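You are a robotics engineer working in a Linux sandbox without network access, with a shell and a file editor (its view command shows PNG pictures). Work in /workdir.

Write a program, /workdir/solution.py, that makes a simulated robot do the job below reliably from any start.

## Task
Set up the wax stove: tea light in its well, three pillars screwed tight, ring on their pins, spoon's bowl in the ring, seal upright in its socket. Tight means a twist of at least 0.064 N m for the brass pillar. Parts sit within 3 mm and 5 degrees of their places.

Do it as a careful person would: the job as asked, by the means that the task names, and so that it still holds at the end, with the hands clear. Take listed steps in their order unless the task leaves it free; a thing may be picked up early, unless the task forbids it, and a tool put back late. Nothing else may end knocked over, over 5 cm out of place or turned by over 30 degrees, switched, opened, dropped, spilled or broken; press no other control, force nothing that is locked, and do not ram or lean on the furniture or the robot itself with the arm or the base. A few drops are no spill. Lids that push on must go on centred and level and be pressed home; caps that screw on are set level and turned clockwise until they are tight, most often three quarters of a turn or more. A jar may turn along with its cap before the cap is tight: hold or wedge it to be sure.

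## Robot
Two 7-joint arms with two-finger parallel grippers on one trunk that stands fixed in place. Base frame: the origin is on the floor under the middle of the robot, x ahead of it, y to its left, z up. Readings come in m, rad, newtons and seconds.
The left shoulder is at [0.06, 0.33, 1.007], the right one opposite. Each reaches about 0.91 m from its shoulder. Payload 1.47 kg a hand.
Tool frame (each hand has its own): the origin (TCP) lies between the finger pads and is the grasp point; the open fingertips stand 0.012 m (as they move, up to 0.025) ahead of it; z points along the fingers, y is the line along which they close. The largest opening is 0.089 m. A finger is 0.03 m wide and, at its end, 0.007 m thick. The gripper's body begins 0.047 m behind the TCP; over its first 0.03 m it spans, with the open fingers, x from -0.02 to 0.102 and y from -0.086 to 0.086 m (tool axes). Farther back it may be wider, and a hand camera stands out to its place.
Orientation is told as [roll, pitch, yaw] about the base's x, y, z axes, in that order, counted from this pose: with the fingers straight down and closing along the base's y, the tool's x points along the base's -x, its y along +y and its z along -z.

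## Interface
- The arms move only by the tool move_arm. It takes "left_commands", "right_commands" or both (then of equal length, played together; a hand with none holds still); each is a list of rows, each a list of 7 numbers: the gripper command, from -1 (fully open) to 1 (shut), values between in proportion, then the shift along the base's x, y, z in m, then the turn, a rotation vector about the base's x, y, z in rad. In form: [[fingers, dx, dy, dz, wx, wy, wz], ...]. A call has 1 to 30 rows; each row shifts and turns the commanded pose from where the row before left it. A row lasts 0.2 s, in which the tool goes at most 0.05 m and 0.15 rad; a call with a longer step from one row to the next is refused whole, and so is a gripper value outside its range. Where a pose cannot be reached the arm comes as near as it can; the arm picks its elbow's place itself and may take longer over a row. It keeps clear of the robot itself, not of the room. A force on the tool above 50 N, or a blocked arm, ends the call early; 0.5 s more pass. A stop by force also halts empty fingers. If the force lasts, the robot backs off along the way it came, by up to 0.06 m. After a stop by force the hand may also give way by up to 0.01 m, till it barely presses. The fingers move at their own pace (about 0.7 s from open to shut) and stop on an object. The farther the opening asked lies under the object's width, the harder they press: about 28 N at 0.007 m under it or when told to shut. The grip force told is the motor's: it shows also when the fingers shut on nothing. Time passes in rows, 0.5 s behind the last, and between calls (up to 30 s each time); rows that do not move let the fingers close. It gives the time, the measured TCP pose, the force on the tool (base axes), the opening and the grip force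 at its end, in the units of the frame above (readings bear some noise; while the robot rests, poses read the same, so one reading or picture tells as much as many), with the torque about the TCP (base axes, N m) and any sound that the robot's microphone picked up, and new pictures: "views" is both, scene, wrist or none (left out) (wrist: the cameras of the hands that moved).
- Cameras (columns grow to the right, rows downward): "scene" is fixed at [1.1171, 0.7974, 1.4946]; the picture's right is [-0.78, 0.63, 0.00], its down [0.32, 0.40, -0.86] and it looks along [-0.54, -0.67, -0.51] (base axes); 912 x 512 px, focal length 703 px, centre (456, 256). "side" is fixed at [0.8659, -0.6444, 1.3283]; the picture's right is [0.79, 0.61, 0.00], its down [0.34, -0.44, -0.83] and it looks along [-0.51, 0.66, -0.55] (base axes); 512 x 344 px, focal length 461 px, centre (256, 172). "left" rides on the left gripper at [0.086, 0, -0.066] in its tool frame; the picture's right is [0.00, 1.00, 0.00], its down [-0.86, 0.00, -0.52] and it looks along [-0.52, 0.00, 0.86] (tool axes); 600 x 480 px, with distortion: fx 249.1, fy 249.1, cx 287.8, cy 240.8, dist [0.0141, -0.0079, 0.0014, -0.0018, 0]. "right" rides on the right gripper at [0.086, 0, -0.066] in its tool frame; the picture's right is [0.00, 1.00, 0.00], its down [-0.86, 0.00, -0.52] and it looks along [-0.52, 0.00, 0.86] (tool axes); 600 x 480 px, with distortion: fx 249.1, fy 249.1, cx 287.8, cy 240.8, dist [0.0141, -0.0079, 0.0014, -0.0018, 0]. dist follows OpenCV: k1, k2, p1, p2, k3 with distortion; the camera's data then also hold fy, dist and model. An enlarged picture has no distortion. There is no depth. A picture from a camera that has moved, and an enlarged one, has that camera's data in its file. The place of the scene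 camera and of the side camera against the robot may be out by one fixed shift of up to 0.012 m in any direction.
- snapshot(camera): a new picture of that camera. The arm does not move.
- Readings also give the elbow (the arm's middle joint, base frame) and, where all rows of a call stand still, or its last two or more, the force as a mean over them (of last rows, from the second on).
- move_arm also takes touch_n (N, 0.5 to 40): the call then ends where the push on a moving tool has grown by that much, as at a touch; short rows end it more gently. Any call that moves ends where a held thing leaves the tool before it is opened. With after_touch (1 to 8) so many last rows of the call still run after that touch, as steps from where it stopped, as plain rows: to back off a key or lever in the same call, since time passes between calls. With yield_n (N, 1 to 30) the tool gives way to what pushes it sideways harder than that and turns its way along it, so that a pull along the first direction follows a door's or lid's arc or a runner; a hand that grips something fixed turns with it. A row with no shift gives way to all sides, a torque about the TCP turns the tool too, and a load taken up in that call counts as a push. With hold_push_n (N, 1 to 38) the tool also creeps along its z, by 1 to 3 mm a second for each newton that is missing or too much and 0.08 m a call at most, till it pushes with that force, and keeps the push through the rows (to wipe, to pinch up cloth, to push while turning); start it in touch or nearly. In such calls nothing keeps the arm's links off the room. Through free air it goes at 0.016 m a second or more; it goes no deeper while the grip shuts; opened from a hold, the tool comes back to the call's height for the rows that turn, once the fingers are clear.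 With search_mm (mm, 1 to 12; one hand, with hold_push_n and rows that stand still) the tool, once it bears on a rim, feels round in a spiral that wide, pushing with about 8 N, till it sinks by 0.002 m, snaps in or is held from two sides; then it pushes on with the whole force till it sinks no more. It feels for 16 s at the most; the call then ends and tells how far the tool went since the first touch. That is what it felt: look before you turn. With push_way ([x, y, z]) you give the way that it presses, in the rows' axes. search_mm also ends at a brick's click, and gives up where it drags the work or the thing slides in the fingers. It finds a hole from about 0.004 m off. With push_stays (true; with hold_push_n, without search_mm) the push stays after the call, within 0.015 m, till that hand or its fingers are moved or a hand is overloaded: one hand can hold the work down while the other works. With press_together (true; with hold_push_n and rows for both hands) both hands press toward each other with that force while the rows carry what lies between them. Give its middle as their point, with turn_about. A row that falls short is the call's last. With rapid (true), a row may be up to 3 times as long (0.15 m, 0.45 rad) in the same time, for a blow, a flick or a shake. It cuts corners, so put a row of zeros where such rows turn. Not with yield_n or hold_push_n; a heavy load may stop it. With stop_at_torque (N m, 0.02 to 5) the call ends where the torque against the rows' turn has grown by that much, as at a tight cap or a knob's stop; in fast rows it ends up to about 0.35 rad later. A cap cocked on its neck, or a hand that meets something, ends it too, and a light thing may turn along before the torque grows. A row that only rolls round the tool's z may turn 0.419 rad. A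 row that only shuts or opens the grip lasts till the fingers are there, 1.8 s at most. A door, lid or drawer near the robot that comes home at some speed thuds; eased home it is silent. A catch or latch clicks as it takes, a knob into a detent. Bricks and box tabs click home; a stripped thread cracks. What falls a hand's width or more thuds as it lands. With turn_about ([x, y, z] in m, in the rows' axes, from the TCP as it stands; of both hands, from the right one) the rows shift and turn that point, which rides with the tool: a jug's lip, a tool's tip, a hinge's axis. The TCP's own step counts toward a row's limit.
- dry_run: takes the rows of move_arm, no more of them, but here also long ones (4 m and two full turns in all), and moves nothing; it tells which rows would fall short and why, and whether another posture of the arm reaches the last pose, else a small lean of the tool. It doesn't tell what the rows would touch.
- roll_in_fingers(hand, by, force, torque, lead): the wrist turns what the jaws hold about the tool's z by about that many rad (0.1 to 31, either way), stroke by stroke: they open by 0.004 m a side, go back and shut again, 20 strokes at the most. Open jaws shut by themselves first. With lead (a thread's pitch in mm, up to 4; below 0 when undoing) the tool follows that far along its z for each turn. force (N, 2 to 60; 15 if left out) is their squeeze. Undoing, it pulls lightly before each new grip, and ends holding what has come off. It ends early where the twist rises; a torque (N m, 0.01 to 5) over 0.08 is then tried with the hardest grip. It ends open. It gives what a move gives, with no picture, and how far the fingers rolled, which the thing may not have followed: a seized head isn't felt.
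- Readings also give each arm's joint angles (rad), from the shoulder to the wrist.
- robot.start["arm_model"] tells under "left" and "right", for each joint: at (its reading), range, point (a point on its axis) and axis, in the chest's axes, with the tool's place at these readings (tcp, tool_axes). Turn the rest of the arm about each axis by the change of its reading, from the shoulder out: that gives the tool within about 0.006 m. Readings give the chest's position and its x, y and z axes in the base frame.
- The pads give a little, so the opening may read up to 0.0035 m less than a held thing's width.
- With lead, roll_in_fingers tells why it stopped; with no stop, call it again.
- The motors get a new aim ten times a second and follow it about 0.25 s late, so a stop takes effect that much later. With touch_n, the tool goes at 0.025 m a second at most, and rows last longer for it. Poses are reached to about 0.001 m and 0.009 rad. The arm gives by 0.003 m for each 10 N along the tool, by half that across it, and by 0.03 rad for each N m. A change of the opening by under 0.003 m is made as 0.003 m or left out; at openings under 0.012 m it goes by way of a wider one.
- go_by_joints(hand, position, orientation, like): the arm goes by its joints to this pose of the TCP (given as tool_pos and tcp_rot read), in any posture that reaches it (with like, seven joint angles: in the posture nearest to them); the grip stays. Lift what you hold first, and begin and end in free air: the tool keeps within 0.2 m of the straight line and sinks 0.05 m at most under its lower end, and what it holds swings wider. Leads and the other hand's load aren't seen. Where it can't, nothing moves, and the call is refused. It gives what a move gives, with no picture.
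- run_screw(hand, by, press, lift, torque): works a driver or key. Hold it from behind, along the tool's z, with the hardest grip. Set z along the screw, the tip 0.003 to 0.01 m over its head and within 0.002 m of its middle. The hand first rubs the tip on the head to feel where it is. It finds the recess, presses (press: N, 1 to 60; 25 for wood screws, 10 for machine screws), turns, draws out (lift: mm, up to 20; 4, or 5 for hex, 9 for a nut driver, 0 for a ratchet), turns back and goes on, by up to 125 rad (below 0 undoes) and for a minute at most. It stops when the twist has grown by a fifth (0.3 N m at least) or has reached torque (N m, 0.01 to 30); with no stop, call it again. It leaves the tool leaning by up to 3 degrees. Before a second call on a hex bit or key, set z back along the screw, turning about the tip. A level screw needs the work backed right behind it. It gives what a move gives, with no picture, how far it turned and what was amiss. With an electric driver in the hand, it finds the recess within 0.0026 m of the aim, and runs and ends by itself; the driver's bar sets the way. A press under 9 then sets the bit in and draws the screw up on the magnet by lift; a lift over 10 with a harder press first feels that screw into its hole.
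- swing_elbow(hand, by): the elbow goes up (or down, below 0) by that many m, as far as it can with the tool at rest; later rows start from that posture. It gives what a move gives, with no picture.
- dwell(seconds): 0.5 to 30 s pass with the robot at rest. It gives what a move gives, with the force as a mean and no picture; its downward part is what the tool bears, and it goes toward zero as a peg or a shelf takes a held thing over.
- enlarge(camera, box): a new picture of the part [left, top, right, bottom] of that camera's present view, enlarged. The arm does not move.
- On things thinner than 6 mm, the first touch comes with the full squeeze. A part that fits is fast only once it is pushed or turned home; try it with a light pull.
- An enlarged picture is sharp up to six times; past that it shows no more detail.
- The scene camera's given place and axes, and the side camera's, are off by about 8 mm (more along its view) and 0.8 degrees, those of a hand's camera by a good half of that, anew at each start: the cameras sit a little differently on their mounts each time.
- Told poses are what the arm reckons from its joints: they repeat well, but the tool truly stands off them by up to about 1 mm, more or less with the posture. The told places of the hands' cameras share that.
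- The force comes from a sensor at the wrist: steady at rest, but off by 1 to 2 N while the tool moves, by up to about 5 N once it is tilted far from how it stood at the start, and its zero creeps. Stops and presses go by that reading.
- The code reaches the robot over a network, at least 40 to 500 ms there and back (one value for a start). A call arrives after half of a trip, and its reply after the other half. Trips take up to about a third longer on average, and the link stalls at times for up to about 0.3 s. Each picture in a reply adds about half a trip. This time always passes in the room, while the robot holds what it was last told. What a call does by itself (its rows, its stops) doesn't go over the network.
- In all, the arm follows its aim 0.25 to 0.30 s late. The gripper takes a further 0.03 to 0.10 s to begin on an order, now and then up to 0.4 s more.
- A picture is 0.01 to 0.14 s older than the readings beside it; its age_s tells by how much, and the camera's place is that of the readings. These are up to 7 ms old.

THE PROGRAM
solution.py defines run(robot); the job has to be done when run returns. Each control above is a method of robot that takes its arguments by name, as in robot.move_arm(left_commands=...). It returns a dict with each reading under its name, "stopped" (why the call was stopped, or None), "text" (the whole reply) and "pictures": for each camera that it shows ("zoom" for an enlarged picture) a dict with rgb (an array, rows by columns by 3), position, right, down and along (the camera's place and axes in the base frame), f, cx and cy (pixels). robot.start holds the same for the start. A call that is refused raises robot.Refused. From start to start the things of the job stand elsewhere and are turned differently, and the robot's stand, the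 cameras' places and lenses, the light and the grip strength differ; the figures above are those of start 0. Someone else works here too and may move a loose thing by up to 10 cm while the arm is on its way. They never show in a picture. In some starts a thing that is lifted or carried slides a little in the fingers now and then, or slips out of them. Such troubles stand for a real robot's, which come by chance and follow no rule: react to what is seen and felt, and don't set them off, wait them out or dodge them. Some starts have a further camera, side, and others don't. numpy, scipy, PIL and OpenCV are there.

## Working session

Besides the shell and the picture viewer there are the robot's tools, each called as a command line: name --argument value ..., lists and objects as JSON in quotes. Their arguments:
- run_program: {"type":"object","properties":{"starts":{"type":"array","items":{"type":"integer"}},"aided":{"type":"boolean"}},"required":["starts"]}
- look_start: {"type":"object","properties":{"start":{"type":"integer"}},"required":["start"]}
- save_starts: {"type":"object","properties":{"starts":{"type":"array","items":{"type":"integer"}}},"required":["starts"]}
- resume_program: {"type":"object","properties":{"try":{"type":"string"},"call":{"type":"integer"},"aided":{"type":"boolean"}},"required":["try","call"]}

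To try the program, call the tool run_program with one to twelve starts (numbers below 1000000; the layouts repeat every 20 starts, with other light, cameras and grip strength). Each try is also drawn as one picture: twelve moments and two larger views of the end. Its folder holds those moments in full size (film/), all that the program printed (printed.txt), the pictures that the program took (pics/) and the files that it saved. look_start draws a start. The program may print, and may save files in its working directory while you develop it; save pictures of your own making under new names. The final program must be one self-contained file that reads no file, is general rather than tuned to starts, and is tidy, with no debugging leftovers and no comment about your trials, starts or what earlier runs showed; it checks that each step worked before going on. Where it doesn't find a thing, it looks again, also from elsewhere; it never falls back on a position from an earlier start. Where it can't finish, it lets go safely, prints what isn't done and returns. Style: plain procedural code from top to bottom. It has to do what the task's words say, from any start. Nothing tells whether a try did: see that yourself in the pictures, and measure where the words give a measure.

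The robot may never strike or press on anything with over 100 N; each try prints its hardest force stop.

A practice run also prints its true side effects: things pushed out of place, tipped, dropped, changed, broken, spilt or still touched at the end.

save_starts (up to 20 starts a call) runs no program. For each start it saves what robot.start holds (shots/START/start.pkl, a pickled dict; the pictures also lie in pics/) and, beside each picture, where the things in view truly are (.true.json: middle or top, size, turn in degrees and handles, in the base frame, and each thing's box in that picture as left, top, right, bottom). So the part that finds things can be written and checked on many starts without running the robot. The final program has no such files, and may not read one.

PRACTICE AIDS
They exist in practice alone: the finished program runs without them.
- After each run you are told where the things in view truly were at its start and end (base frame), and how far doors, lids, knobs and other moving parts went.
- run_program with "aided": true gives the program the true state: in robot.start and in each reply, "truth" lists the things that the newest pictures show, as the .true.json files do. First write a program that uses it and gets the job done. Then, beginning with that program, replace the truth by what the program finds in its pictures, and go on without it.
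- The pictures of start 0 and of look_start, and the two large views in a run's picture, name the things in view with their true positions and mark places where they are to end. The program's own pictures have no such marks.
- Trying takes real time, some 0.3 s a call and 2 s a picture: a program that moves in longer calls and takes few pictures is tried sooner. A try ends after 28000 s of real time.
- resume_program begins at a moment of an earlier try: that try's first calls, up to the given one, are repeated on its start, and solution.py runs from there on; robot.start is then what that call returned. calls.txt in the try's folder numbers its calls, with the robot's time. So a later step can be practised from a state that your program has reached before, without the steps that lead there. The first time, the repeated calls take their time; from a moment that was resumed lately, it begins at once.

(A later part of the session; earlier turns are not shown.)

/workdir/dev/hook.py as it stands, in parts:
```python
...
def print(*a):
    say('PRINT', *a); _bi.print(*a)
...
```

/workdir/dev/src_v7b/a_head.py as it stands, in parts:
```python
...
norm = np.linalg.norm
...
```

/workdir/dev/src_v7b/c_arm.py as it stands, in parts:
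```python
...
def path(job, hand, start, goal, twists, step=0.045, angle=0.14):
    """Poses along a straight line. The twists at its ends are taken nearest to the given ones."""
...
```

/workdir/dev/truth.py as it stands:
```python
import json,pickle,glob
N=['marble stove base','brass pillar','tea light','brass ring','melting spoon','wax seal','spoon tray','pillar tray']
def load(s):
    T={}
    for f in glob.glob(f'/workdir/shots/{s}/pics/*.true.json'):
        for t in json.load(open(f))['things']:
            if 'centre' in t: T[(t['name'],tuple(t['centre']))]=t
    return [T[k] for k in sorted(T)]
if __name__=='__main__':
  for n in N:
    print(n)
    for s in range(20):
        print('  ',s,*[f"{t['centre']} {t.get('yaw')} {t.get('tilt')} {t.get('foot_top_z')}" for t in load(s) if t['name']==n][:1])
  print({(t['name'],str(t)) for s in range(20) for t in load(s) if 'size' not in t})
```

```bash
cd /workdir; rm -rf dev/src_v7; cp -r src dev/src_v7; cp solution.py dev/solution_v7_clean.py; diff -U1 dev/solution_v6_clean.py solution.py | grep -v '^@@'
```

```text
--- dev/solution_v6_clean.py	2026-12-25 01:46:56.683922340 +0000
+++ solution.py	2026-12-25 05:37:47.961934639 +0000
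 
-    Solid pieces together make the part's silhouette. A "face" is a flat mark on the
-    part's top, a "bore" a hole of which the near edge shows, and a "top" a flat top
-    of which the far edges show. A lip, so many millimetres wide, shows a second edge.
+    Solid pieces together make the part's silhouette. A "face" is a flat mark on the part's
+    top and a "sole" one under it, a "bore" a hole of which the near edge shows, and a "top" a
+    flat top of which the far edges show. A lip, so many millimetres wide, shows a second edge.
     """
     "tea light": [piece(lathe([(19.1, 0), (19.1, 16)]), lip=1.2),
-                  piece(lathe([(19.1, 16)]), kind="face", lip=1.2)],
+                  piece(lathe([(19.1, 16)]), kind="face", lip=1.2),
+                  piece(lathe([(19.1, 0.5)]), kind="sole", lip=1.2)],
     "pillar": [piece(lathe([(5.9, 0), (5.9, 50.5)]), "yellow", 1),
 
-def mark(channel, contrast, inside, outside, flanks=False):
-    """Pairs of points on and beside a part, between which a channel differs by about so much."""
-    return SimpleNamespace(channel=channel, contrast=contrast, inside=inside, outside=outside, flanks=flanks)
+def mark(channel, contrast, inside, outside, kind=None):
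+    """Pairs of points on and beside a part, between which a channel differs by about so much.
+
+    A mark of the kind "flat" tells nothing where the part is seen edge on.
+    """
+    return SimpleNamespace(channel=channel, contrast=contrast, inside=inside, outside=outside, kind=kind)
 
     """A mark on a turned part, which lies on its two flanks from wherever it is seen."""
-    return mark(channel, contrast, *(block((-r, r), [0], heights) for r in (inside, outside)), flanks=True)
+    return mark(channel, contrast, *(block((-r, r), [0], heights) for r in (inside, outside)), "flanks")
 
 
-def round_mark(channel, contrast, inside, outside, heights, at=(0, 0, 0), count=8):
+def round_mark(channel, contrast, inside, outside, heights, at=(0, 0, 0), count=8, kind=None):
     return mark(channel, contrast, *(lathe([(r, h) for h in heights], at, count)
-                                     for r in (inside, outside)))
+                                     for r in (inside, outside)), kind)
+
+
+def crest_mark(channel, contrast, inside, outside):
+    """A mark at heights on the upper side of a tea light that stands on its edge, with its x downward."""
+    arcs = [[polar(-19.1, a, h) for h in heights for a in np.linspace(-1, 1, 6)] for heights in (inside, outside)]
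+    return mark(channel, contrast, *np.array(arcs) * MM)
 
              round_mark("marble", -0.3, 18, 30, [0], WELL)],
-    "tea light": [round_mark("marble", 0.3, 14, 26, [16]),
-                  round_mark("marble", 0.3, 6, 23, [16], count=12)],
+    "tea light": [round_mark("wax", 0.2, 11, 19.5, [16], count=12),
+                  round_mark("marble", 0.15, 14, 26, [16]),
+                  round_mark("edge", 0.15, 18.7, 11, [16], count=12)],
+    "tea light on edge": [crest_mark("edge", 0.12, (0, 16), (-5, 21)),
+                          crest_mark("marble", 0.1, (4, 12), (-6, 22)),
+                          crest_mark("yellow", -0.04, (4, 12), (-6, 22))],
     "pillar": [round_mark("yellow", 0.35, 0, 11, [25]),
                mark("yellow", 0.35, block([0], [0], (1, 51)), block([0], [0], (-15, 67)))],
-    "ring": [round_mark("yellow", 0.35, 34, 46, [7]),
-             round_mark("yellow", 0.35, 22, 11, [7]),
-             mark("light", -0.4, *(np.array([polar(r, a, 7) for a in THIRDS]) * MM for r in (29, 22)))],
+    "ring": [round_mark("yellow", 0.35, 34, 46, [7], kind="flat"),
+             round_mark("yellow", 0.35, 22, 11, [7], kind="flat"),
+             mark("light", -0.4, *(np.array([polar(r, a, 7) for a in THIRDS]) * MM for r in (29, 22)), "flat")],
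     "spoon": [round_mark("red", 0.25, 15, 27, [1]),
 }
+# How a round part that fell may lean or stand, and how many millimetres high its first mark then is.
+FALLEN = {"tea light": [(tipped((0.35, 0.7), 10), range(5, 52, 6)), (tipped([np.pi / 2], 10), range(34, 60, 4))],
+          "ring": [(tipped((0.8, 1.25), 12), range(23, 66, 6))]}
 
 HOLDS_LYING = {
+    "tea light": [hold(12 * Z, 38, (0.75, 0.95), (3, 2), aside=5),
+                  hold(4 * Z, 38, (np.pi - 0.75, np.pi - 0.95), (3, 2), aside=-5)],
+    "ring": [hold(3.5 * Z, 77.6, (0.3, 0.6), [6])],
     "pillar": [hold(h * Z, 11.8, (0.45, 0.6, 0.8, 1.0), (3, 1.5), Z, 11, (40 - h) / 10) for h in (40, 28, 16)],
     light = (r + g + b) / 3
+    marble = (1.5 * blue - 0.5 * red) / (np.percentile(green, 90) + 1)
+    edge = cv2.morphologyEx(light, cv2.MORPH_GRADIENT, np.ones((5, 5)))
     return {"colour": smooth, "yellow": g - b, "red": r - g, "light": light, "brown": r - g - 0.3 * light,
-            "marble": (1.5 * blue - 0.5 * red) / (np.percentile(green, 90) + 1)}
+            "marble": marble, "edge": edge, "wax": marble - edge}
 
         else:
-            keep &= (eye - spots) @ T[:3, 2] > 0.15 * norm(eye - spots, axis=1)
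+            keep &= unit(eye - spots) @ T[:3, 2] * (-1 if part.kind == "sole" else 1) > 0.15
         if part.kind == "bore":
 END_FOR_END = frame(PILLAR_HEIGHT * Z, turn(np.pi * X))
+TOP_FOR_BOTTOM = frame(16 * MM * Z, turn(np.pi * X))
 MATCHED = 0.5
         turned = (into_view @ axes).astype(np.float32)
-        if m.flanks:
+        if m.kind == "flanks":
             turned[..., 0] = unit(np.cross(origins, turned[..., 2]))
             values.append(sample(view.maps[m.channel], pixels))
+        if m.kind == "flat":
+            values[0][abs((unit(origins) * turned[..., 2]).sum(1)) < 0.3] = np.nan
         pairs.append(np.clip((values[0] - values[1]) / m.contrast, -1, 1))
 
-def candidates(views, name, spot, radius, heights):
-    """Rough poses of a part whose first mark lies near the spot at one of the heights, best first."""
-    first, *others = MARKS[name]
-    middle = first.inside.mean(0)
+def on_edge(name, T):
+    return name == "tea light" and abs(T[2, 2]) < 0.3
+
+
+def marks_of(name, T):
+    return MARKS["tea light on edge" if on_edge(name, T) else name]
+
+
+def candidates(views, name, spot, radius, heights, tilts):
+    """Rough poses of a part whose first mark lies near the spot at one of the heights and tilts."""
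+    first, *others = marks_of(name, tilts[0])
+    middle, attitudes = first.inside.mean(0), np.array(ATTITUDES[name])
     steps = np.arange(-radius, radius, 3 * MM)
     places = np.stack(np.meshgrid(spot[0] + steps, spot[1] + steps, heights), -1).reshape(-1, 3)
-    scores = likeness(views, first, places - middle, np.eye(3))
-    best = np.argsort(-scores)[:1000]
-    axes = np.tile(ATTITUDES[name], (len(best), 1, 1))
-    places, scores = (np.repeat(a[best], len(ATTITUDES[name]), 0) for a in (places, scores))
+    scores = np.array([likeness(views, first, places - tilt @ middle, tilt) for tilt in tilts])
+    tilt, place = np.unravel_index(np.argsort(-scores, None)[:1000], scores.shape)
+    axes = (np.array(tilts)[tilt, None] @ attitudes).reshape(-1, 3, 3)
+    places, scores = (np.repeat(a, len(attitudes), 0) for a in (places[place], scores[tilt, place]))
     for m in others:
     found = []
-    while len(found) < 3 + 2 * COUNT[name] and len(scores) and scores[0] > 0.35 * len(MARKS[name]):
+    while len(found) < 3 + 2 * COUNT[name] and len(scores) and scores[0] > 0.35 * (1 + len(others)):
         found.append(frame(places[0] - axes[0] @ middle, axes[0]))
         return 0, T
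-    alike = np.mean([likeness(views, m, T[None, :3, 3], T[None, :3, :3]) for m in MARKS[name]])
+    marks, U = marks_of(name, T), T
+    if on_edge(name, T):
+        U = T @ spin(heading(-T[2, :3]))
+        if (abs(apply(inv(job.base), T[:3, 3])[:2]) < [0.1, 0.05]).all():
+            marks = marks[:1]  # only its rims stand out against the marble
+    alike = np.mean([likeness(views, m, U[None, :3, 3], U[None, :3, :3]) for m in marks])
     return np.nan_to_num(matched) * alike, T
 
+def facing(view, T):
+    return unit(view.pose[:3, 3] - T[:3, 3]) @ T[:3, 2]
+
+
+def by_its_wick(views, T):
+    """The pose of a tea light, whose top differs from its plain bottom by the wick in the middle."""
+    best, T = max(product(views, (T, T @ TOP_FOR_BOTTOM)), key=lambda pair: facing(*pair))
+    spots = apply(T, block(np.arange(-5, 5, 0.4), np.arange(-5, 5, 0.4), [16]))
+    plain = all(np.percentile(sample(view.maps["edge"], project(view, spots)[None]), 98) < 0.11
+                for view in views if facing(view, T) >= 0.6 * facing(best, T))
+    return T @ TOP_FOR_BOTTOM if plain else T
+
+
 def distinct(name, rated, count):
         views = [blanked(view, on_the_stove(job), 1) for view in views]  # brass there looks too much like them
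-    rated = [rated_fit(job, views, name, T)
-             for T in candidates(views, name, spot, radius, job.table + np.array(rests) * MM)]
+    guesses, searches = [], [(STANDING, rests)]
+    if job.setbacks and name in dict(steps_left(job)[:1]):
+        guesses, searches = list(job.loose[name]), searches + FALLEN.get(name, [])
+    for tilts, heights in searches:
+        guesses += candidates(views, name, spot, radius, job.table + np.array(heights) * MM, tilts)
+    rated = [rated_fit(job, views, name, T) for T in guesses]
     if name in job.loose:
         rated = [(rating, right_way_round(job, views, T) if lying(T) else T) for rating, T in rated]
+    if name == "tea light":
+        rated = [(rating, by_its_wick(views, T)) for rating, T in rated]
     return distinct(name, rated, count)
     """Gives views that show loose parts of a kind, and their poses; what does not stand gets a close look."""
+    for T in [T for T in job.loose[name] if on_edge(name, T)]:
+        views = two_views(job, nearer_hand(T[:3, 3]), centre_of(name, T), SIGHT[name] + 0.02, (1.0, 2.7))
+        T, matched = fit_loose(job, views, name, T)
+        if matched > 0.55:
+            return views, take_note(job, name, [(matched, by_its_wick(views, T))])
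     for spot, radius, twists in search_plan(job, [centre_of(name, T) for T in job.loose[name]]):
 TOO_COSTLY = 40
+RESTS = [frame(np.array(at) * MM) for at in ((15, 28, 0), (15, -28, 0), (82, 30, 0), (82, -30, 0))]
+CRADLES = [frame(SOCKET + 16.2 * MM * Z, R) @ frame(-8 * MM * Z) for R in tipped([np.pi / 2], 12)]
 
 def plan_to_turn(job, name, T):
-    """A plan to lay a part down where it lies, but turned another way."""
+    """A plan to lay a part down where it lies, but turned another way.
+
+    A tea light is stood on its edge in the socket instead, where it cannot roll away,
+    facing another way than before and not away from the robot.
+    """
+    if name == "tea light":
+        faces = [((job.base @ C)[:3, 2], C) for C in CRADLES]
+        return plan(job, name, [T], [C for face, C in faces if face @ X < 0.3 and face @ T[:3, 2] < 0.75])
     pivot, rows = frame(centre_of(name, T)), obstacles(job, centre_of(name, T), T)
 THREAD = 2.3 * MM
-RESTS = [frame(np.array(at) * MM) for at in ((15, 28, 0), (15, -28, 0), (82, 30, 0), (82, -30, 0))]
 FINE = (3, 2, 1, 0.6, 0.5)
     found, matched = fit_loose(job, [view], name, T, FINE)
-    if matched < 0.45 or norm(centre_of(name, found) - centre_of(name, T)) > 5 * MM:
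+    shift = (centre_of(name, found) - centre_of(name, T)) @ view.pose[:3, :2]
+    if matched < 0.45 or norm(shift) > 5 * MM:
         raise Setback(f"the {name} is not where it was seen")
         settle(job)
-        x, y, z = (inv(job.base @ seat) @ tool(job, hand) @ grip.held)[:3, 3]
+        x, y, z = (inv(job.base) @ tool(job, hand) @ grip.held - seat)[:3, 3]
         return lowest < z - rest < slack and np.hypot(x, y) < 7 * MM
                          FINE, hidden=on_the_stove(job, but=seat), least=25)
+        if name == "tea light" and newest:
+            T = by_its_wick(views, T)
         if matched < 0.35 or newest and not (matched > 0 and sits_in(T, job.base @ seat, 2 * MM)):
 
-def carry_to(job, name, views, poses, places):
-    """Takes one of the parts at these poses and lowers it into a place; gives the hand and the seat."""
+def carry_to(job, name, views, poses, places, legs=4):
+    """Takes one of the parts at these poses and lowers it into a place; gives the hand and the seat.
+
+    A part that cannot go there in one grip is set down on the way. A tea light stays
+    as it is put, so it is taken again at once, for so many legs at the most.
+    """
     chosen = plan(job, name, poses, places)
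     direct = chosen is not None
-    if not direct and name in ("pillar", "seal"):
+    if not direct and name not in FLAT:
         chosen = plan(job, name, poses, RESTS) or plan_to_turn(job, name, poses[0])
             let_go(job, hand)
+            if name == "tea light" and legs > 1:
+                return carry_to(job, name, *find(job, name), places, legs - 1)
             raise Setback(f"the {name} was set down on the way, to be taken anew")
```

run_program --starts '[240,241,243,244,246,247,248,251,253,255,257,259]'

```text
start 240: the program ran to its end; ended at 761 s after 372 calls; force stops 0; side effects: none; picture: runs/035_start240/film.png
truly, at the start (base frame, m): marble stove base middle [0.606, -0.042, 0.776], turned 142.0 degrees; tea light middle [0.587, 0.295, 0.767], turned -77.0 degrees; brass ring middle [0.537, -0.264, 0.783], turned -82.0 degrees; melting spoon middle [0.465, -0.301, 0.784], turned -82.0 degrees; wax seal middle [0.578, -0.333, 0.809], turned 131.0 degrees; brass pillar middle [0.564, 0.24, 0.796], turned -93.0 degrees; brass pillar middle [0.56, 0.185, 0.796], turned -93.0 degrees; brass pillar middle [0.557, 0.13, 0.796], turned -93.0 degrees; spoon tray middle [0.514, -0.307, 0.772], turned -82.0 degrees; pillar tray middle [0.525, 0.187, 0.767], turned -93.0 degrees; brush cap middle [0.7, -0.357, 0.768], turned 10.0 degrees; mixing saucer middle [0.725, -0.49, 0.768], turned -90.0 degrees; lemon pencil middle [0.788, 0.164, 0.769], turned -119.0 degrees; yellow pencil middle [0.795, 0.159, 0.769], turned -119.0 degrees; orange pencil middle [0.802, 0.155, 0.769], turned -119.0 degrees; scarlet pencil middle [0.809, 0.151, 0.769], turned -119.0 degrees
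truly, at the end (base frame, m): marble stove base middle [0.605, -0.042, 0.776], turned 142.0 degrees; tea light middle [0.638, -0.068, 0.787], turned -54.0 degrees; brass ring middle [0.637, -0.069, 0.837], turned 142.0 degrees; melting spoon middle [0.66, -0.104, 0.839], turned -57.0 degrees; wax seal middle [0.559, -0.008, 0.815], turned 179.0 degrees; brass pillar middle [0.667, -0.073, 0.812], turned -150.0 degrees; brass pillar middle [0.62, -0.091, 0.811], turned -67.0 degrees; brass pillar middle [0.627, -0.042, 0.812], turned -49.0 degrees; spoon tray middle [0.514, -0.307, 0.772], turned -82.0 degrees; pillar tray middle [0.525, 0.187, 0.767], turned -93.0 degrees
The wax stove is set up.

start 241: the program ran to its end; ended at 919 s after 378 calls; force stops 0; side effects: none; picture: runs/035_start241/film.png
truly, at the start (base frame, m): marble stove base middle [0.627, -0.05, 0.774], turned -47.0 degrees; tea light middle [0.541, 0.19, 0.768], turned 151.0 degrees; brass ring middle [0.669, -0.272, 0.783], turned -90.0 degrees; melting spoon middle [0.536, -0.35, 0.776], turned 136.0 degrees; wax seal middle [0.649, -0.358, 0.809], turned 141.0 degrees; brass pillar middle [0.694, 0.232, 0.796], turned -95.0 degrees; brass pillar middle [0.689, 0.177, 0.796], turned -95.0 degrees; brass pillar middle [0.685, 0.122, 0.796], turned -95.0 degrees; spoon tray middle [0.642, -0.312, 0.772], turned -90.0 degrees
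truly, at the end (base frame, m): marble stove base middle [0.626, -0.049, 0.774], turned -47.0 degrees; tea light middle [0.597, -0.019, 0.784], turned 135.0 degrees; brass ring middle [0.597, -0.019, 0.835], turned -47.0 degrees; melting spoon middle [0.564, 0.006, 0.837], turned 143.0 degrees; wax seal middle [0.666, -0.091, 0.813], turned 167.0 degrees; brass pillar middle [0.569, -0.011, 0.81], turned -119.0 degrees; brass pillar middle [0.604, -0.047, 0.81], turned -47.0 degrees; brass pillar middle [0.618, 0.001, 0.81], turned -99.0 degrees
The wax stove is set up.

start 243: the program ran to its end; ended at 904 s after 375 calls; force stops 0; side effects: none; picture: runs/035_start243/film.png
truly, at the start (base frame, m): marble stove base middle [0.536, 0.13, 0.774], turned -161.0 degrees; tea light middle [0.526, 0.347, 0.775], turned 62.0 degrees; brass ring middle [0.551, -0.064, 0.783], turned -99.0 degrees; melting spoon middle [0.416, -0.151, 0.773], turned 175.0 degrees; wax seal middle [0.574, -0.239, 0.801], turned -153.0 degrees; brass pillar middle [0.555, 0.439, 0.796], turned -75.0 degrees; brass pillar middle [0.569, 0.386, 0.796], turned -75.0 degrees; brass pillar middle [0.584, 0.333, 0.796], turned -75.0 degrees; spoon tray middle [0.517, -0.099, 0.772], turned -99.0 degrees; pillar tray middle [0.536, 0.377, 0.767], turned -75.0 degrees; brush cap middle [0.7, -0.207, 0.768], turned 10.0 degrees
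truly, at the end (base frame, m): marble stove base middle [0.536, 0.131, 0.774], turned -161.0 degrees; tea light middle [0.576, 0.145, 0.784], turned 66.0 degrees; brass ring middle [0.576, 0.145, 0.835], turned -41.0 degrees; melting spoon middle [0.591, 0.105, 0.837], turned -70.0 degrees; wax seal middle [0.481, 0.111, 0.813], turned -122.0 degrees; brass pillar middle [0.595, 0.166, 0.81], turned -95.0 degrees; brass pillar middle [0.585, 0.117, 0.81], turned -27.0 degrees; brass pillar middle [0.547, 0.15, 0.81], turned -27.0 degrees; pillar tray middle [0.536, 0.377, 0.767], turned -75.0 degrees
The wax stove is set up.

start 244: the program ran to its end; ended at 752 s after 376 calls; force stops 0; side effects: none; picture: runs/035_start244/film.png
truly, at the start (base frame, m): marble stove base middle [0.609, 0.052, 0.774], turned -95.0 degrees; tea light middle [0.553, 0.387, 0.775], turned 42.0 degrees; brass ring middle [0.608, -0.144, 0.783], turned -92.0 degrees; melting spoon middle [0.494, -0.11, 0.767], turned -100.0 degrees; wax seal middle [0.558, -0.287, 0.801], turned 68.0 degrees; brass pillar middle [0.627, 0.369, 0.796], turned -108.0 degrees; brass pillar middle [0.61, 0.317, 0.796], turned -108.0 degrees; brass pillar middle [0.593, 0.265, 0.796], turned -108.0 degrees; pillar tray middle [0.577, 0.328, 0.767], turned -108.0 degrees; spoon tray middle [0.578, -0.183, 0.772], turned -92.0 degrees
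truly, at the end (base frame, m): marble stove base middle [0.608, 0.052, 0.774], turned -94.0 degrees; tea light middle [0.612, 0.094, 0.784], turned -13.0 degrees; brass ring middle [0.611, 0.094, 0.835], turned -94.0 degrees; melting spoon middle [0.629, 0.133, 0.837], turned 65.0 degrees; wax seal middle [0.603, -0.006, 0.813], turned 96.0 degrees; brass pillar middle [0.595, 0.07, 0.81], turned 168.0 degrees; brass pillar middle [0.64, 0.092, 0.81], turned 171.0 degrees; brass pillar middle [0.599, 0.12, 0.81], turned -111.0 degrees; pillar tray middle [0.576, 0.328, 0.767], turned -108.0 degrees
The wax stove is set up.

start 246: the program ran to its end; ended at 743 s after 380 calls; force stops 0; side effects: none; picture: runs/035_start246/film.png
truly, at the start (base frame, m): marble stove base middle [0.543, 0.142, 0.776], turned -8.0 degrees; tea light middle [0.468, 0.358, 0.775], turned 26.0 degrees; brass ring middle [0.519, -0.06, 0.783], turned -84.0 degrees; melting spoon middle [0.435, -0.182, 0.776], turned -18.0 degrees; wax seal middle [0.456, -0.104, 0.809], turned -73.0 degrees; brass pillar middle [0.503, 0.399, 0.796], turned -76.0 degrees; brass pillar middle [0.517, 0.346, 0.796], turned -76.0 degrees; brass pillar middle [0.53, 0.292, 0.796], turned -76.0 degrees; spoon tray middle [0.495, -0.103, 0.772], turned -84.0 degrees; pillar tray middle [0.483, 0.337, 0.767], turned -76.0 degrees; brush cap middle [0.65, -0.207, 0.768], turned 10.0 degrees; water brush middle [0.712, 0.022, 0.769], turned -126.0 degrees; mixing saucer middle [0.675, -0.34, 0.768], turned -90.0 degrees; scrap paper middle [0.791, -0.142, 0.763], its own corners [[0.69, -0.063, 0.763], [0.677, -0.202, 0.763], [0.892, -0.221, 0.763], [0.905, -0.082, 0.763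]], 100% lying open; lemon pencil middle [0.738, 0.314, 0.769], turned -119.0 degrees; yellow pencil middle [0.745, 0.309, 0.769], turned -119.0 degrees
truly, at the end (base frame, m): marble stove base middle [0.542, 0.142, 0.776], turned -8.0 degrees; tea light middle [0.501, 0.148, 0.785], turned 37.0 degrees; brass ring middle [0.499, 0.148, 0.836], turned -8.0 degrees; melting spoon middle [0.457, 0.146, 0.837], turned -178.0 degrees; wax seal middle [0.598, 0.134, 0.816], turned -36.0 degrees; brass pillar middle [0.473, 0.137, 0.81], turned -102.0 degrees; brass pillar middle [0.523, 0.13, 0.811], turned -35.0 degrees; brass pillar middle [0.504, 0.176, 0.811], turned -25.0 degrees; pillar tray middle [0.482, 0.337, 0.767], turned -76.0 degrees
The wax stove is set up.

start 247: the program ran to its end; ended at 968 s after 430 calls; force stops 0; side effects: none; picture: runs/035_start247/film.png
truly, at the start (base frame, m): marble stove base middle [0.585, 0.052, 0.774], turned 129.0 degrees; tea light middle [0.558, 0.371, 0.775], turned 144.0 degrees; brass ring middle [0.618, -0.145, 0.783], turned -90.0 degrees; melting spoon middle [0.491, -0.21, 0.767], turned 94.0 degrees; wax seal middle [0.689, -0.193, 0.801], turned 57.0 degrees; brass pillar middle [0.612, 0.366, 0.796], turned -88.0 degrees; brass pillar middle [0.615, 0.311, 0.796], turned -88.0 degrees; brass pillar middle [0.617, 0.256, 0.796], turned -88.0 degrees; spoon tray middle [0.59, -0.185, 0.772], turned -90.0 degrees
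truly, at the end (base frame, m): marble stove base middle [0.584, 0.052, 0.774], turned 129.0 degrees; tea light middle [0.611, 0.019, 0.784], turned 13.0 degrees; brass ring middle [0.611, 0.02, 0.835], turned 129.0 degrees; melting spoon middle [0.625, -0.021, 0.837], turned -71.0 degrees; wax seal middle [0.548, 0.097, 0.813], turned 82.0 degrees; brass pillar middle [0.606, 0.048, 0.81], turned -119.0 degrees; brass pillar middle [0.637, 0.009, 0.81], turned -41.0 degrees; brass pillar middle [0.588, 0.001, 0.81], turned -45.0 degrees; pillar tray middle [0.579, 0.31, 0.767], turned -88.0 degrees
Setback: the ring left the fingers
The wax stove is set up.

start 248: the program ran to its end; ended at 834 s after 380 calls; force stops 0; side effects: none; picture: runs/035_start248/film.png
truly, at the start (base frame, m): marble stove base middle [0.633, 0.015, 0.776], turned 178.0 degrees; tea light middle [0.505, 0.237, 0.775], turned 157.0 degrees; brass ring middle [0.572, -0.162, 0.783], turned -91.0 degrees; melting spoon middle [0.57, -0.283, 0.779], turned -145.0 degrees; wax seal middle [0.419, -0.173, 0.801], turned 134.0 degrees; brass pillar middle [0.599, 0.319, 0.796], turned -91.0 degrees; brass pillar middle [0.598, 0.264, 0.796], turned -91.0 degrees; brass pillar middle [0.597, 0.209, 0.796], turned -91.0 degrees; spoon tray middle [0.543, -0.201, 0.772], turned -91.0 degrees; brush cap middle [0.7, -0.257, 0.768], turned 10.0 degrees; pillar tray middle [0.563, 0.265, 0.767], turned -91.0 degrees; mixing saucer middle [0.725, -0.39, 0.768], turned -90.0 degrees
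truly, at the end (base frame, m): marble stove base middle [0.632, 0.015, 0.776], turned 178.0 degrees; tea light middle [0.674, 0.014, 0.787], turned 146.0 degrees; brass ring middle [0.673, 0.015, 0.837], turned -61.0 degrees; melting spoon middle [0.709, -0.007, 0.84], turned -31.0 degrees; wax seal middle [0.573, 0.017, 0.814], turned 143.0 degrees; brass pillar middle [0.673, -0.015, 0.812], turned -161.0 degrees; brass pillar middle [0.649, 0.029, 0.812], turned -39.0 degrees; brass pillar middle [0.699, 0.028, 0.813], turned -109.0 degrees; pillar tray middle [0.562, 0.265, 0.767], turned -91.0 degrees; spoon tray middle [0.543, -0.201, 0.772], turned -91.0 degrees
The wax stove is set up.

start 251: the program ran to its end; ended at 788 s after 382 calls; force stops 0; side effects: none; picture: runs/035_start251/film.png
truly, at the start (base frame, m): marble stove base middle [0.622, -0.039, 0.774], turned -14.0 degrees; tea light middle [0.692, 0.125, 0.768], turned 39.0 degrees; brass ring middle [0.66, -0.192, 0.783], turned -89.0 degrees; melting spoon middle [0.608, -0.28, 0.78], turned 12.0 degrees; wax seal middle [0.637, -0.344, 0.801], turned -166.0 degrees; brass pillar middle [0.673, 0.331, 0.796], turned -88.0 degrees; brass pillar middle [0.675, 0.276, 0.796], turned -88.0 degrees; brass pillar middle [0.676, 0.221, 0.796], turned -88.0 degrees; spoon tray middle [0.633, -0.233, 0.772], turned -89.0 degrees
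truly, at the end (base frame, m): marble stove base middle [0.622, -0.039, 0.774], turned -15.0 degrees; tea light middle [0.582, -0.028, 0.784], turned 98.0 degrees; brass ring middle [0.581, -0.028, 0.835], turned -15.0 degrees; melting spoon middle [0.547, -0.004, 0.837], turned 145.0 degrees; wax seal middle [0.678, -0.054, 0.813], turned -151.0 degrees; brass pillar middle [0.553, -0.036, 0.81], turned -144.0 degrees; brass pillar middle [0.589, 0.0, 0.81], turned -43.0 degrees; brass pillar middle [0.602, -0.049, 0.81], turned -47.0 degrees
The wax stove is set up.

start 253: the program ran to its end; ended at 756 s after 381 calls; force stops 0; side effects: none; picture: runs/035_start253/film.png
truly, at the start (base frame, m): marble stove base middle [0.466, -0.102, 0.774], turned -165.0 degrees; tea light middle [0.41, 0.162, 0.775], turned 58.0 degrees; brass ring middle [0.517, -0.29, 0.783], turned -97.0 degrees; melting spoon middle [0.399, -0.337, 0.774], turned 121.0 degrees; wax seal middle [0.483, -0.36, 0.809], turned -77.0 degrees; brass pillar middle [0.492, 0.252, 0.796], turned -84.0 degrees; brass pillar middle [0.498, 0.198, 0.796], turned -84.0 degrees; brass pillar middle [0.504, 0.143, 0.796], turned -84.0 degrees; pillar tray middle [0.463, 0.194, 0.767], turned -84.0 degrees; spoon tray middle [0.484, -0.326, 0.772], turned -97.0 degrees; lemon pencil middle [0.738, 0.164, 0.769], turned -119.0 degrees; yellow pencil middle [0.745, 0.159, 0.769], turned -119.0 degrees; orange pencil middle [0.752, 0.155, 0.769], turned -119.0 degrees; scarlet pencil middle [0.759, 0.151, 0.769], turned -119.0 degrees; cherry pencil middle [0.767, 0.147, 0.769], turned -119.0 degrees; magenta pencil middle [0.774, 0.143, 0.769], turned -119.0 degrees
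truly, at the end (base frame, m): marble stove base middle [0.465, -0.102, 0.774], turned -165.0 degrees; tea light middle [0.506, -0.091, 0.784], turned -148.0 degrees; brass ring middle [0.506, -0.091, 0.835], turned -44.0 degrees; melting spoon middle [0.548, -0.094, 0.837], turned -4.0 degrees; wax seal middle [0.409, -0.118, 0.813], turned -51.0 degrees; brass pillar middle [0.526, -0.07, 0.81], turned -95.0 degrees; brass pillar middle [0.478, -0.084, 0.81], turned -51.0 degrees; brass pillar middle [0.514, -0.119, 0.81], turned -49.0 degrees; spoon tray middle [0.484, -0.326, 0.772], turned -97.0 degrees; pillar tray middle [0.463, 0.194, 0.767], turned -84.0 degrees
The wax stove is set up.

start 255: the program ran to its end; ended at 757 s after 389 calls; force stops 0; side effects: none; picture: runs/035_start255/film.png
truly, at the start (base frame, m): marble stove base middle [0.576, 0.12, 0.774], turned 136.0 degrees; tea light middle [0.512, 0.339, 0.775], turned -75.0 degrees; brass ring middle [0.608, -0.095, 0.783], turned -89.0 degrees; melting spoon middle [0.533, -0.124, 0.784], turned -89.0 degrees; wax seal middle [0.617, -0.189, 0.809], turned -89.0 degrees; brass pillar middle [0.579, 0.435, 0.796], turned -81.0 degrees; brass pillar middle [0.588, 0.38, 0.796], turned -81.0 degrees; brass pillar middle [0.597, 0.326, 0.796], turned -81.0 degrees; pillar tray middle [0.553, 0.375, 0.767], turned -81.0 degrees; spoon tray middle [0.581, -0.135, 0.772], turned -89.0 degrees
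truly, at the end (base frame, m): marble stove base middle [0.574, 0.12, 0.774], turned 136.0 degrees; tea light middle [0.605, 0.091, 0.784], turned 2.0 degrees; brass ring middle [0.605, 0.091, 0.835], turned 136.0 degrees; melting spoon middle [0.624, 0.053, 0.837], turned -64.0 degrees; wax seal middle [0.533, 0.16, 0.813], turned -54.0 degrees; brass pillar middle [0.584, 0.07, 0.81], turned -113.0 degrees; brass pillar middle [0.597, 0.119, 0.81], turned -35.0 degrees; brass pillar middle [0.633, 0.084, 0.81], turned -35.0 degrees; pillar tray middle [0.553, 0.375, 0.767], turned -81.0 degrees
The wax stove is set up.

start 257: the program ran to its end; ended at 775 s after 369 calls; force stops 0; side effects: none; picture: runs/035_start257/film.png
truly, at the start (base frame, m): marble stove base middle [0.485, 0.017, 0.776], turned -49.0 degrees; tea light middle [0.426, 0.234, 0.775], turned 37.0 degrees; brass ring middle [0.482, -0.234, 0.783], turned -95.0 degrees; melting spoon middle [0.354, -0.187, 0.767], turned -137.0 degrees; wax seal middle [0.436, -0.323, 0.809], turned -137.0 degrees; brass pillar middle [0.471, 0.335, 0.796], turned -88.0 degrees; brass pillar middle [0.473, 0.281, 0.796], turned -88.0 degrees; brass pillar middle [0.475, 0.226, 0.796], turned -88.0 degrees; spoon tray middle [0.45, -0.271, 0.772], turned -95.0 degrees; brush cap middle [0.6, -0.307, 0.768], turned 10.0 degrees; pillar tray middle [0.438, 0.279, 0.767], turned -88.0 degrees; water brush middle [0.662, -0.078, 0.769], turned -125.0 degrees; mixing saucer middle [0.625, -0.44, 0.768], turned -90.0 degrees; scrap paper middle [0.741, -0.242, 0.763], its own corners [[0.64, -0.163, 0.763], [0.627, -0.302, 0.763], [0.842, -0.321, 0.763], [0.855, -0.182, 0.763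]], 100% lying open
truly, at the end (base frame, m): marble stove base middle [0.485, 0.019, 0.776], turned -49.0 degrees; tea light middle [0.457, 0.05, 0.785], turned 29.0 degrees; brass ring middle [0.456, 0.052, 0.836], turned -169.0 degrees; melting spoon middle [0.418, 0.072, 0.838], turned 151.0 degrees; wax seal middle [0.522, -0.024, 0.816], turned -91.0 degrees; brass pillar middle [0.479, 0.07, 0.811], turned -126.0 degrees; brass pillar middle [0.429, 0.06, 0.81], turned -47.0 degrees; brass pillar middle [0.462, 0.022, 0.811], turned -47.0 degrees; pillar tray middle [0.438, 0.279, 0.767], turned -88.0 degrees; spoon tray middle [0.45, -0.271, 0.772], turned -95.0 degrees; brush cap middle [0.6, -0.307, 0.768], turned 10.0 degrees; mixing saucer middle [0.625, -0.44, 0.768], turned -90.0 degrees; sponge middle [0.61, -0.57, 0.776]
The wax stove is set up.

start 259: the program ran to its end; ended at 860 s after 379 calls; force stops 0; side effects: none; picture: runs/035_start259/film.png
truly, at the start (base frame, m): marble stove base middle [0.68, 0.043, 0.776], turned -7.0 degrees; tea light middle [0.603, 0.367, 0.775], turned 22.0 degrees; brass ring middle [0.651, -0.111, 0.783], turned -78.0 degrees; melting spoon middle [0.549, -0.247, 0.767], turned -84.0 degrees; wax seal middle [0.639, -0.184, 0.809], turned 162.0 degrees; brass pillar middle [0.678, 0.418, 0.796], turned -105.0 degrees; brass pillar middle [0.664, 0.365, 0.796], turned -105.0 degrees; brass pillar middle [0.649, 0.312, 0.796], turned -105.0 degrees
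truly, at the end (base frame, m): marble stove base middle [0.678, 0.045, 0.776], turned -8.0 degrees; tea light middle [0.636, 0.05, 0.785], turned 47.0 degrees; brass ring middle [0.635, 0.05, 0.836], turned -8.0 degrees; melting spoon middle [0.591, 0.049, 0.837], turned -178.0 degrees; wax seal middle [0.735, 0.036, 0.816], turned 175.0 degrees; brass pillar middle [0.659, 0.033, 0.811], turned 164.0 degrees; brass pillar middle [0.609, 0.04, 0.81], turned 169.0 degrees; brass pillar middle [0.64, 0.079, 0.811], turned -130.0 degrees; pillar tray middle [0.629, 0.374, 0.767], turned -105.0 degrees
The wax stove is set up.
```

```bash
cd /workdir; cat dev/ends.py; cat > /tmp/ends35.txt <<'E'
240 605 -42 776 142 | 638 -68 787 | 637 -69 837 | 660 -104 839 -57 | 559 -8 815 | 667 -73 812 620 -91 811 627 -42 812
241 626 -49 774 -47 | 597 -19 784 | 597 -19 835 | 564 6 837 143 | 666 -91 813 | 569 -11 810 604 -47 810 618 1 810
243 536 131 774 -161 | 576 145 784 | 576 145 835 | 591 105 837 -70 | 481 111 813 | 595 166 810 585 117 810 547 150 810
244 608 52 774 -94 | 612 94 784 | 611 94 835 | 629 133 837 65 | 603 -6 813 | 595 70 810 640 92 810 599 120 810
246 542 142 776 -8 | 501 148 785 | 499 148 836 | 457 146 837 -178 | 598 134 816 | 473 137 810 523 130 811 504 176 811
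247 584 52 774 129 | 611 19 784 | 611 20 835 | 625 -21 837 -71 | 548 97 813 | 606 48 810 637 9 810 588 1 810
248 632 15 776 178 | 674 14 787 | 673 15 837 | 709 -7 840 -31 | 573 17 814 | 673 -15 812 649 29 812 699 28 813
251 622 -39 774 -15 | 582 -28 784 | 581 -28 835 | 547 -4 837 145 | 678 -54 813 | 553 -36 810 589 0 810 602 -49 810
253 465 -102 774 -165 | 506 -91 784 | 506 -91 835 | 548 -94 837 -4 | 409 -118 813 | 526 -70 810 478 -84 810 514 -119 810
255 574 120 774 136 | 605 91 784 | 605 91 835 | 624 53 837 -64 | 533 160 813 | 584 70 810 597 119 810 633 84 810
257 485 19 776 -49 | 457 50 785 | 456 52 836 | 418 72 838 151 | 522 -24 816 | 479 70 811 429 60 810 462 22 811
259 678 45 776 -8 | 636 50 785 | 635 50 836 | 591 49 837 -178 | 735 36 816 | 659 33 811 609 40 810 640 79 811
E
python3 dev/ends.py /tmp/ends35.txt; ls runs/035_start246 runs/035_start246/film
```

```text
# ends.py file : lines "start bx by bz byaw | tea xyz | ring xyz | spoon xyz yaw | seal xyz | 3 pillars xyz" in mm
import sys,numpy as np
for l in open(sys.argv[1]):
    v=[float(x) for x in l.replace('|',' ').split()]; s=int(v[0]); b=np.array(v[1:4]); a=np.radians(v[4])
    R=np.array([[np.cos(a),-np.sin(a),0],[np.sin(a),np.cos(a),0],[0,0,1]]); P=lambda i:np.array(v[i:i+3])
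    sp=P(11)-42.5*np.array([np.cos(np.radians(v[14])),np.sin(np.radians(v[14])),0])
    studs=[np.array([-42+29*np.cos(t),29*np.sin(t),36]) for t in np.radians([90,210,330])]
    E=[R.T@(p-b)-w for p,w in ((P(5),[-42,0,10]),(P(8),[-42,0,61]),(sp,[-42,0,63]),(P(15),[58,0,39]))]
    E+=[min((R.T@(P(i)-b)-w for w in studs),key=np.linalg.norm) for i in (18,21,24)]
    print(s,' '.join('%s %.1f'%(n,np.linalg.norm(e)) for n,e in zip(('tea','ring','spoon','seal','p','p','p'),E)))
240 tea 1.0 ring 1.6 spoon 1.3 seal 1.7 p 1.1 p 1.1 p 1.1
241 tea 0.8 ring 0.8 spoon 1.4 seal 0.6 p 1.3 p 0.5 p 0.8
243 tea 0.4 ring 0.4 spoon 0.8 seal 1.1 p 0.6 p 0.3 p 0.3
244 tea 1.1 ring 0.1 spoon 0.6 seal 1.0 p 0.3 p 0.2 p 0.8
246 tea 1.2 ring 1.7 spoon 2.2 seal 1.8 p 2.1 p 1.0 p 1.2
247 tea 0.7 ring 0.9 spoon 0.8 seal 0.5 p 0.1 p 0.5 p 0.2
248 tea 1.1 ring 1.8 spoon 2.2 seal 1.4 p 0.4 p 0.4 p 1.4
251 tea 0.6 ring 0.5 spoon 0.5 seal 0.0 p 0.6 p 0.1 p 0.4
253 tea 0.5 ring 0.5 spoon 0.1 seal 1.0 p 0.6 p 0.6 p 0.9
255 tea 0.8 ring 0.8 spoon 1.2 seal 0.8 p 0.1 p 0.8 p 0.7
257 tea 1.3 ring 2.2 spoon 2.6 seal 1.6 p 1.1 p 2.3 p 1.4
259 tea 1.4 ring 1.9 spoon 3.6 seal 1.4 p 1.0 p 2.1 p 1.2
runs/035_start246:
calls.txt
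film
film.png
pics
printed.txt
solution.py

runs/035_start246/film:
00_0s.png
01_28s.png
02_52s.png
03_82s.png
04_107s.png
05_130s.png
06_166s.png
07_262s.png
08_392s.png
09_530s.png
10_623s.png
11_743s.png
```

View /workdir/runs/035_start247/film.png

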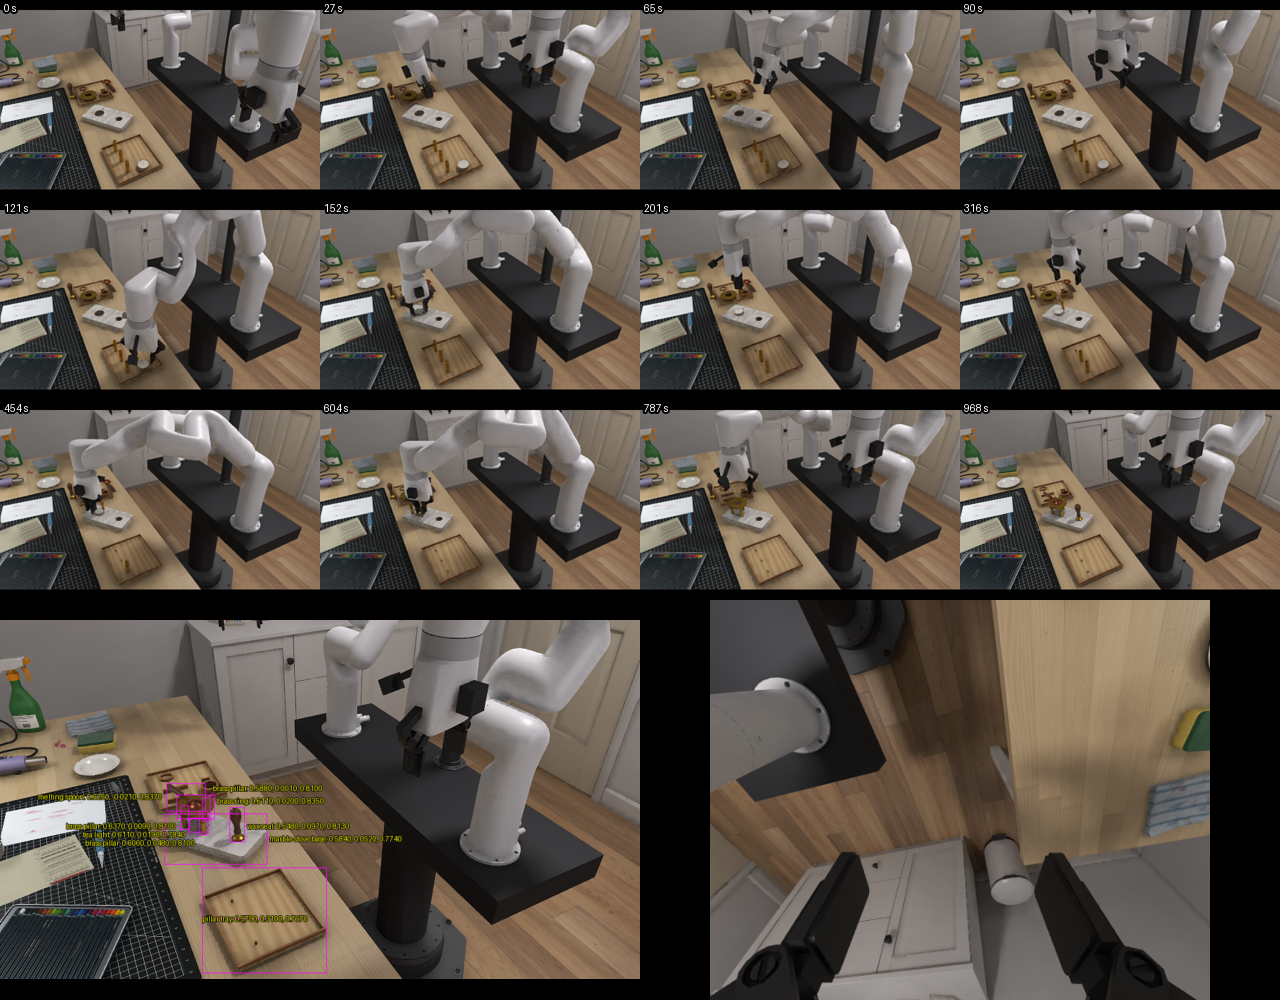

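```bash
cd /workdir; cat > dev/ends2.py <<'E'
# like ends.py, but the base's tilt is fitted to the true heights of seal and pillars (the spoon is not used for it)
import sys,numpy as np
from scipy.spatial.transform import Rotation as Ro
from scipy.optimize import least_squares
for l in open(sys.argv[1]):
    v=[float(x) for x in l.replace('|',' ').split()]; s=int(v[0]); b=np.array(v[1:4]); P=lambda i:np.array(v[i:i+3])
    studs=[np.array([-42+29*np.cos(t),29*np.sin(t),36]) for t in np.radians([90,210,330])]
    def errs(x):
        R=(Ro.from_euler('z',v[4],degrees=True)*Ro.from_rotvec([*x,0])).as_matrix()
        d=R.T@np.array([np.cos(np.radians(v[14])),np.sin(np.radians(v[14])),0]); d[2]=0
        E=[R.T@(P(5)-b)-[-42,0,10],R.T@(P(8)-b)-[-42,0,61],R.T@(P(11)-b)-42.5*d-[-42,0,63],R.T@(P(15)-b)-[58,0,39]]
        return np.array(E+[min((R.T@(P(i)-b)-w for w in studs),key=np.linalg.norm) for i in (18,21,24)])
    x=least_squares(lambda x:np.r_[errs(x)[3:,2],10*x],[0,0]).x
    print(s,'tilt %.1f'%np.degrees(np.hypot(*x)),' '.join('%s %.1f'%(n,np.linalg.norm(e)) for n,e in zip(('tea','ring','spoon','seal','p','p','p'),errs(x))))
E
python3 dev/ends2.py /tmp/ends35.txt; python3 - <<'E'
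import sys; sys.path.insert(0,'dev')
from truth import load
t=load(19); print([x for x in (t if isinstance(t,list) else t.values()) if 'stove' in str(x)][:1])
E
python3 - <<'E'
import glob,cv2,numpy as np,os
ims=[]
for r in sorted(glob.glob('/workdir/runs/035_*')):
    f=sorted(x for x in glob.glob(r+'/pics/*.png'))[-1]; im=cv2.resize(cv2.imread(f),(400,320)); cv2.putText(im,r[-3:],(4,16),0,.6,(0,255,255),2); ims.append(im)
cv2.imwrite('/workdir/dev/m.png',np.vstack([np.hstack(ims[i:i+4]) for i in range(0,12,4)]))
E
```

```text
240 tilt 1.3 tea 1.2 ring 0.5 spoon 1.2 seal 1.0 p 0.7 p 0.5 p 0.4
241 tilt 0.0 tea 0.8 ring 0.8 spoon 1.4 seal 0.6 p 1.3 p 0.5 p 0.8
243 tilt 0.0 tea 0.4 ring 0.4 spoon 0.8 seal 1.1 p 0.6 p 0.3 p 0.3
244 tilt 0.0 tea 1.1 ring 0.1 spoon 0.6 seal 1.0 p 0.3 p 0.2 p 0.8
246 tilt 1.6 tea 0.9 ring 0.6 spoon 0.7 seal 0.7 p 0.5 p 0.8 p 0.6
247 tilt 0.0 tea 0.7 ring 0.9 spoon 0.8 seal 0.5 p 0.1 p 0.5 p 0.2
248 tilt 0.9 tea 0.8 ring 2.2 spoon 2.1 seal 0.7 p 1.0 p 0.6 p 1.2
251 tilt 0.0 tea 0.6 ring 0.5 spoon 0.5 seal 0.0 p 0.6 p 0.1 p 0.4
253 tilt 0.0 tea 0.5 ring 0.5 spoon 0.1 seal 1.0 p 0.6 p 0.6 p 0.9
255 tilt 0.0 tea 0.8 ring 0.8 spoon 1.2 seal 0.8 p 0.1 p 0.8 p 0.7
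257 tilt 1.6 tea 0.8 ring 0.6 spoon 1.5 seal 0.5 p 0.6 p 0.6 p 0.8
259 tilt 1.6 tea 0.8 ring 0.5 spoon 1.3 seal 1.0 p 0.8 p 0.5 p 0.6
[{'name': 'marble stove base', 'centre': [0.68, 0.043, 0.776], 'size': [0.2, 0.1, 0.03], 'yaw': -7.0, 'tilt': 1, 'foot_top_z': [0.759, 0.793], 'box': [145, 253, 214, 345]}]
```

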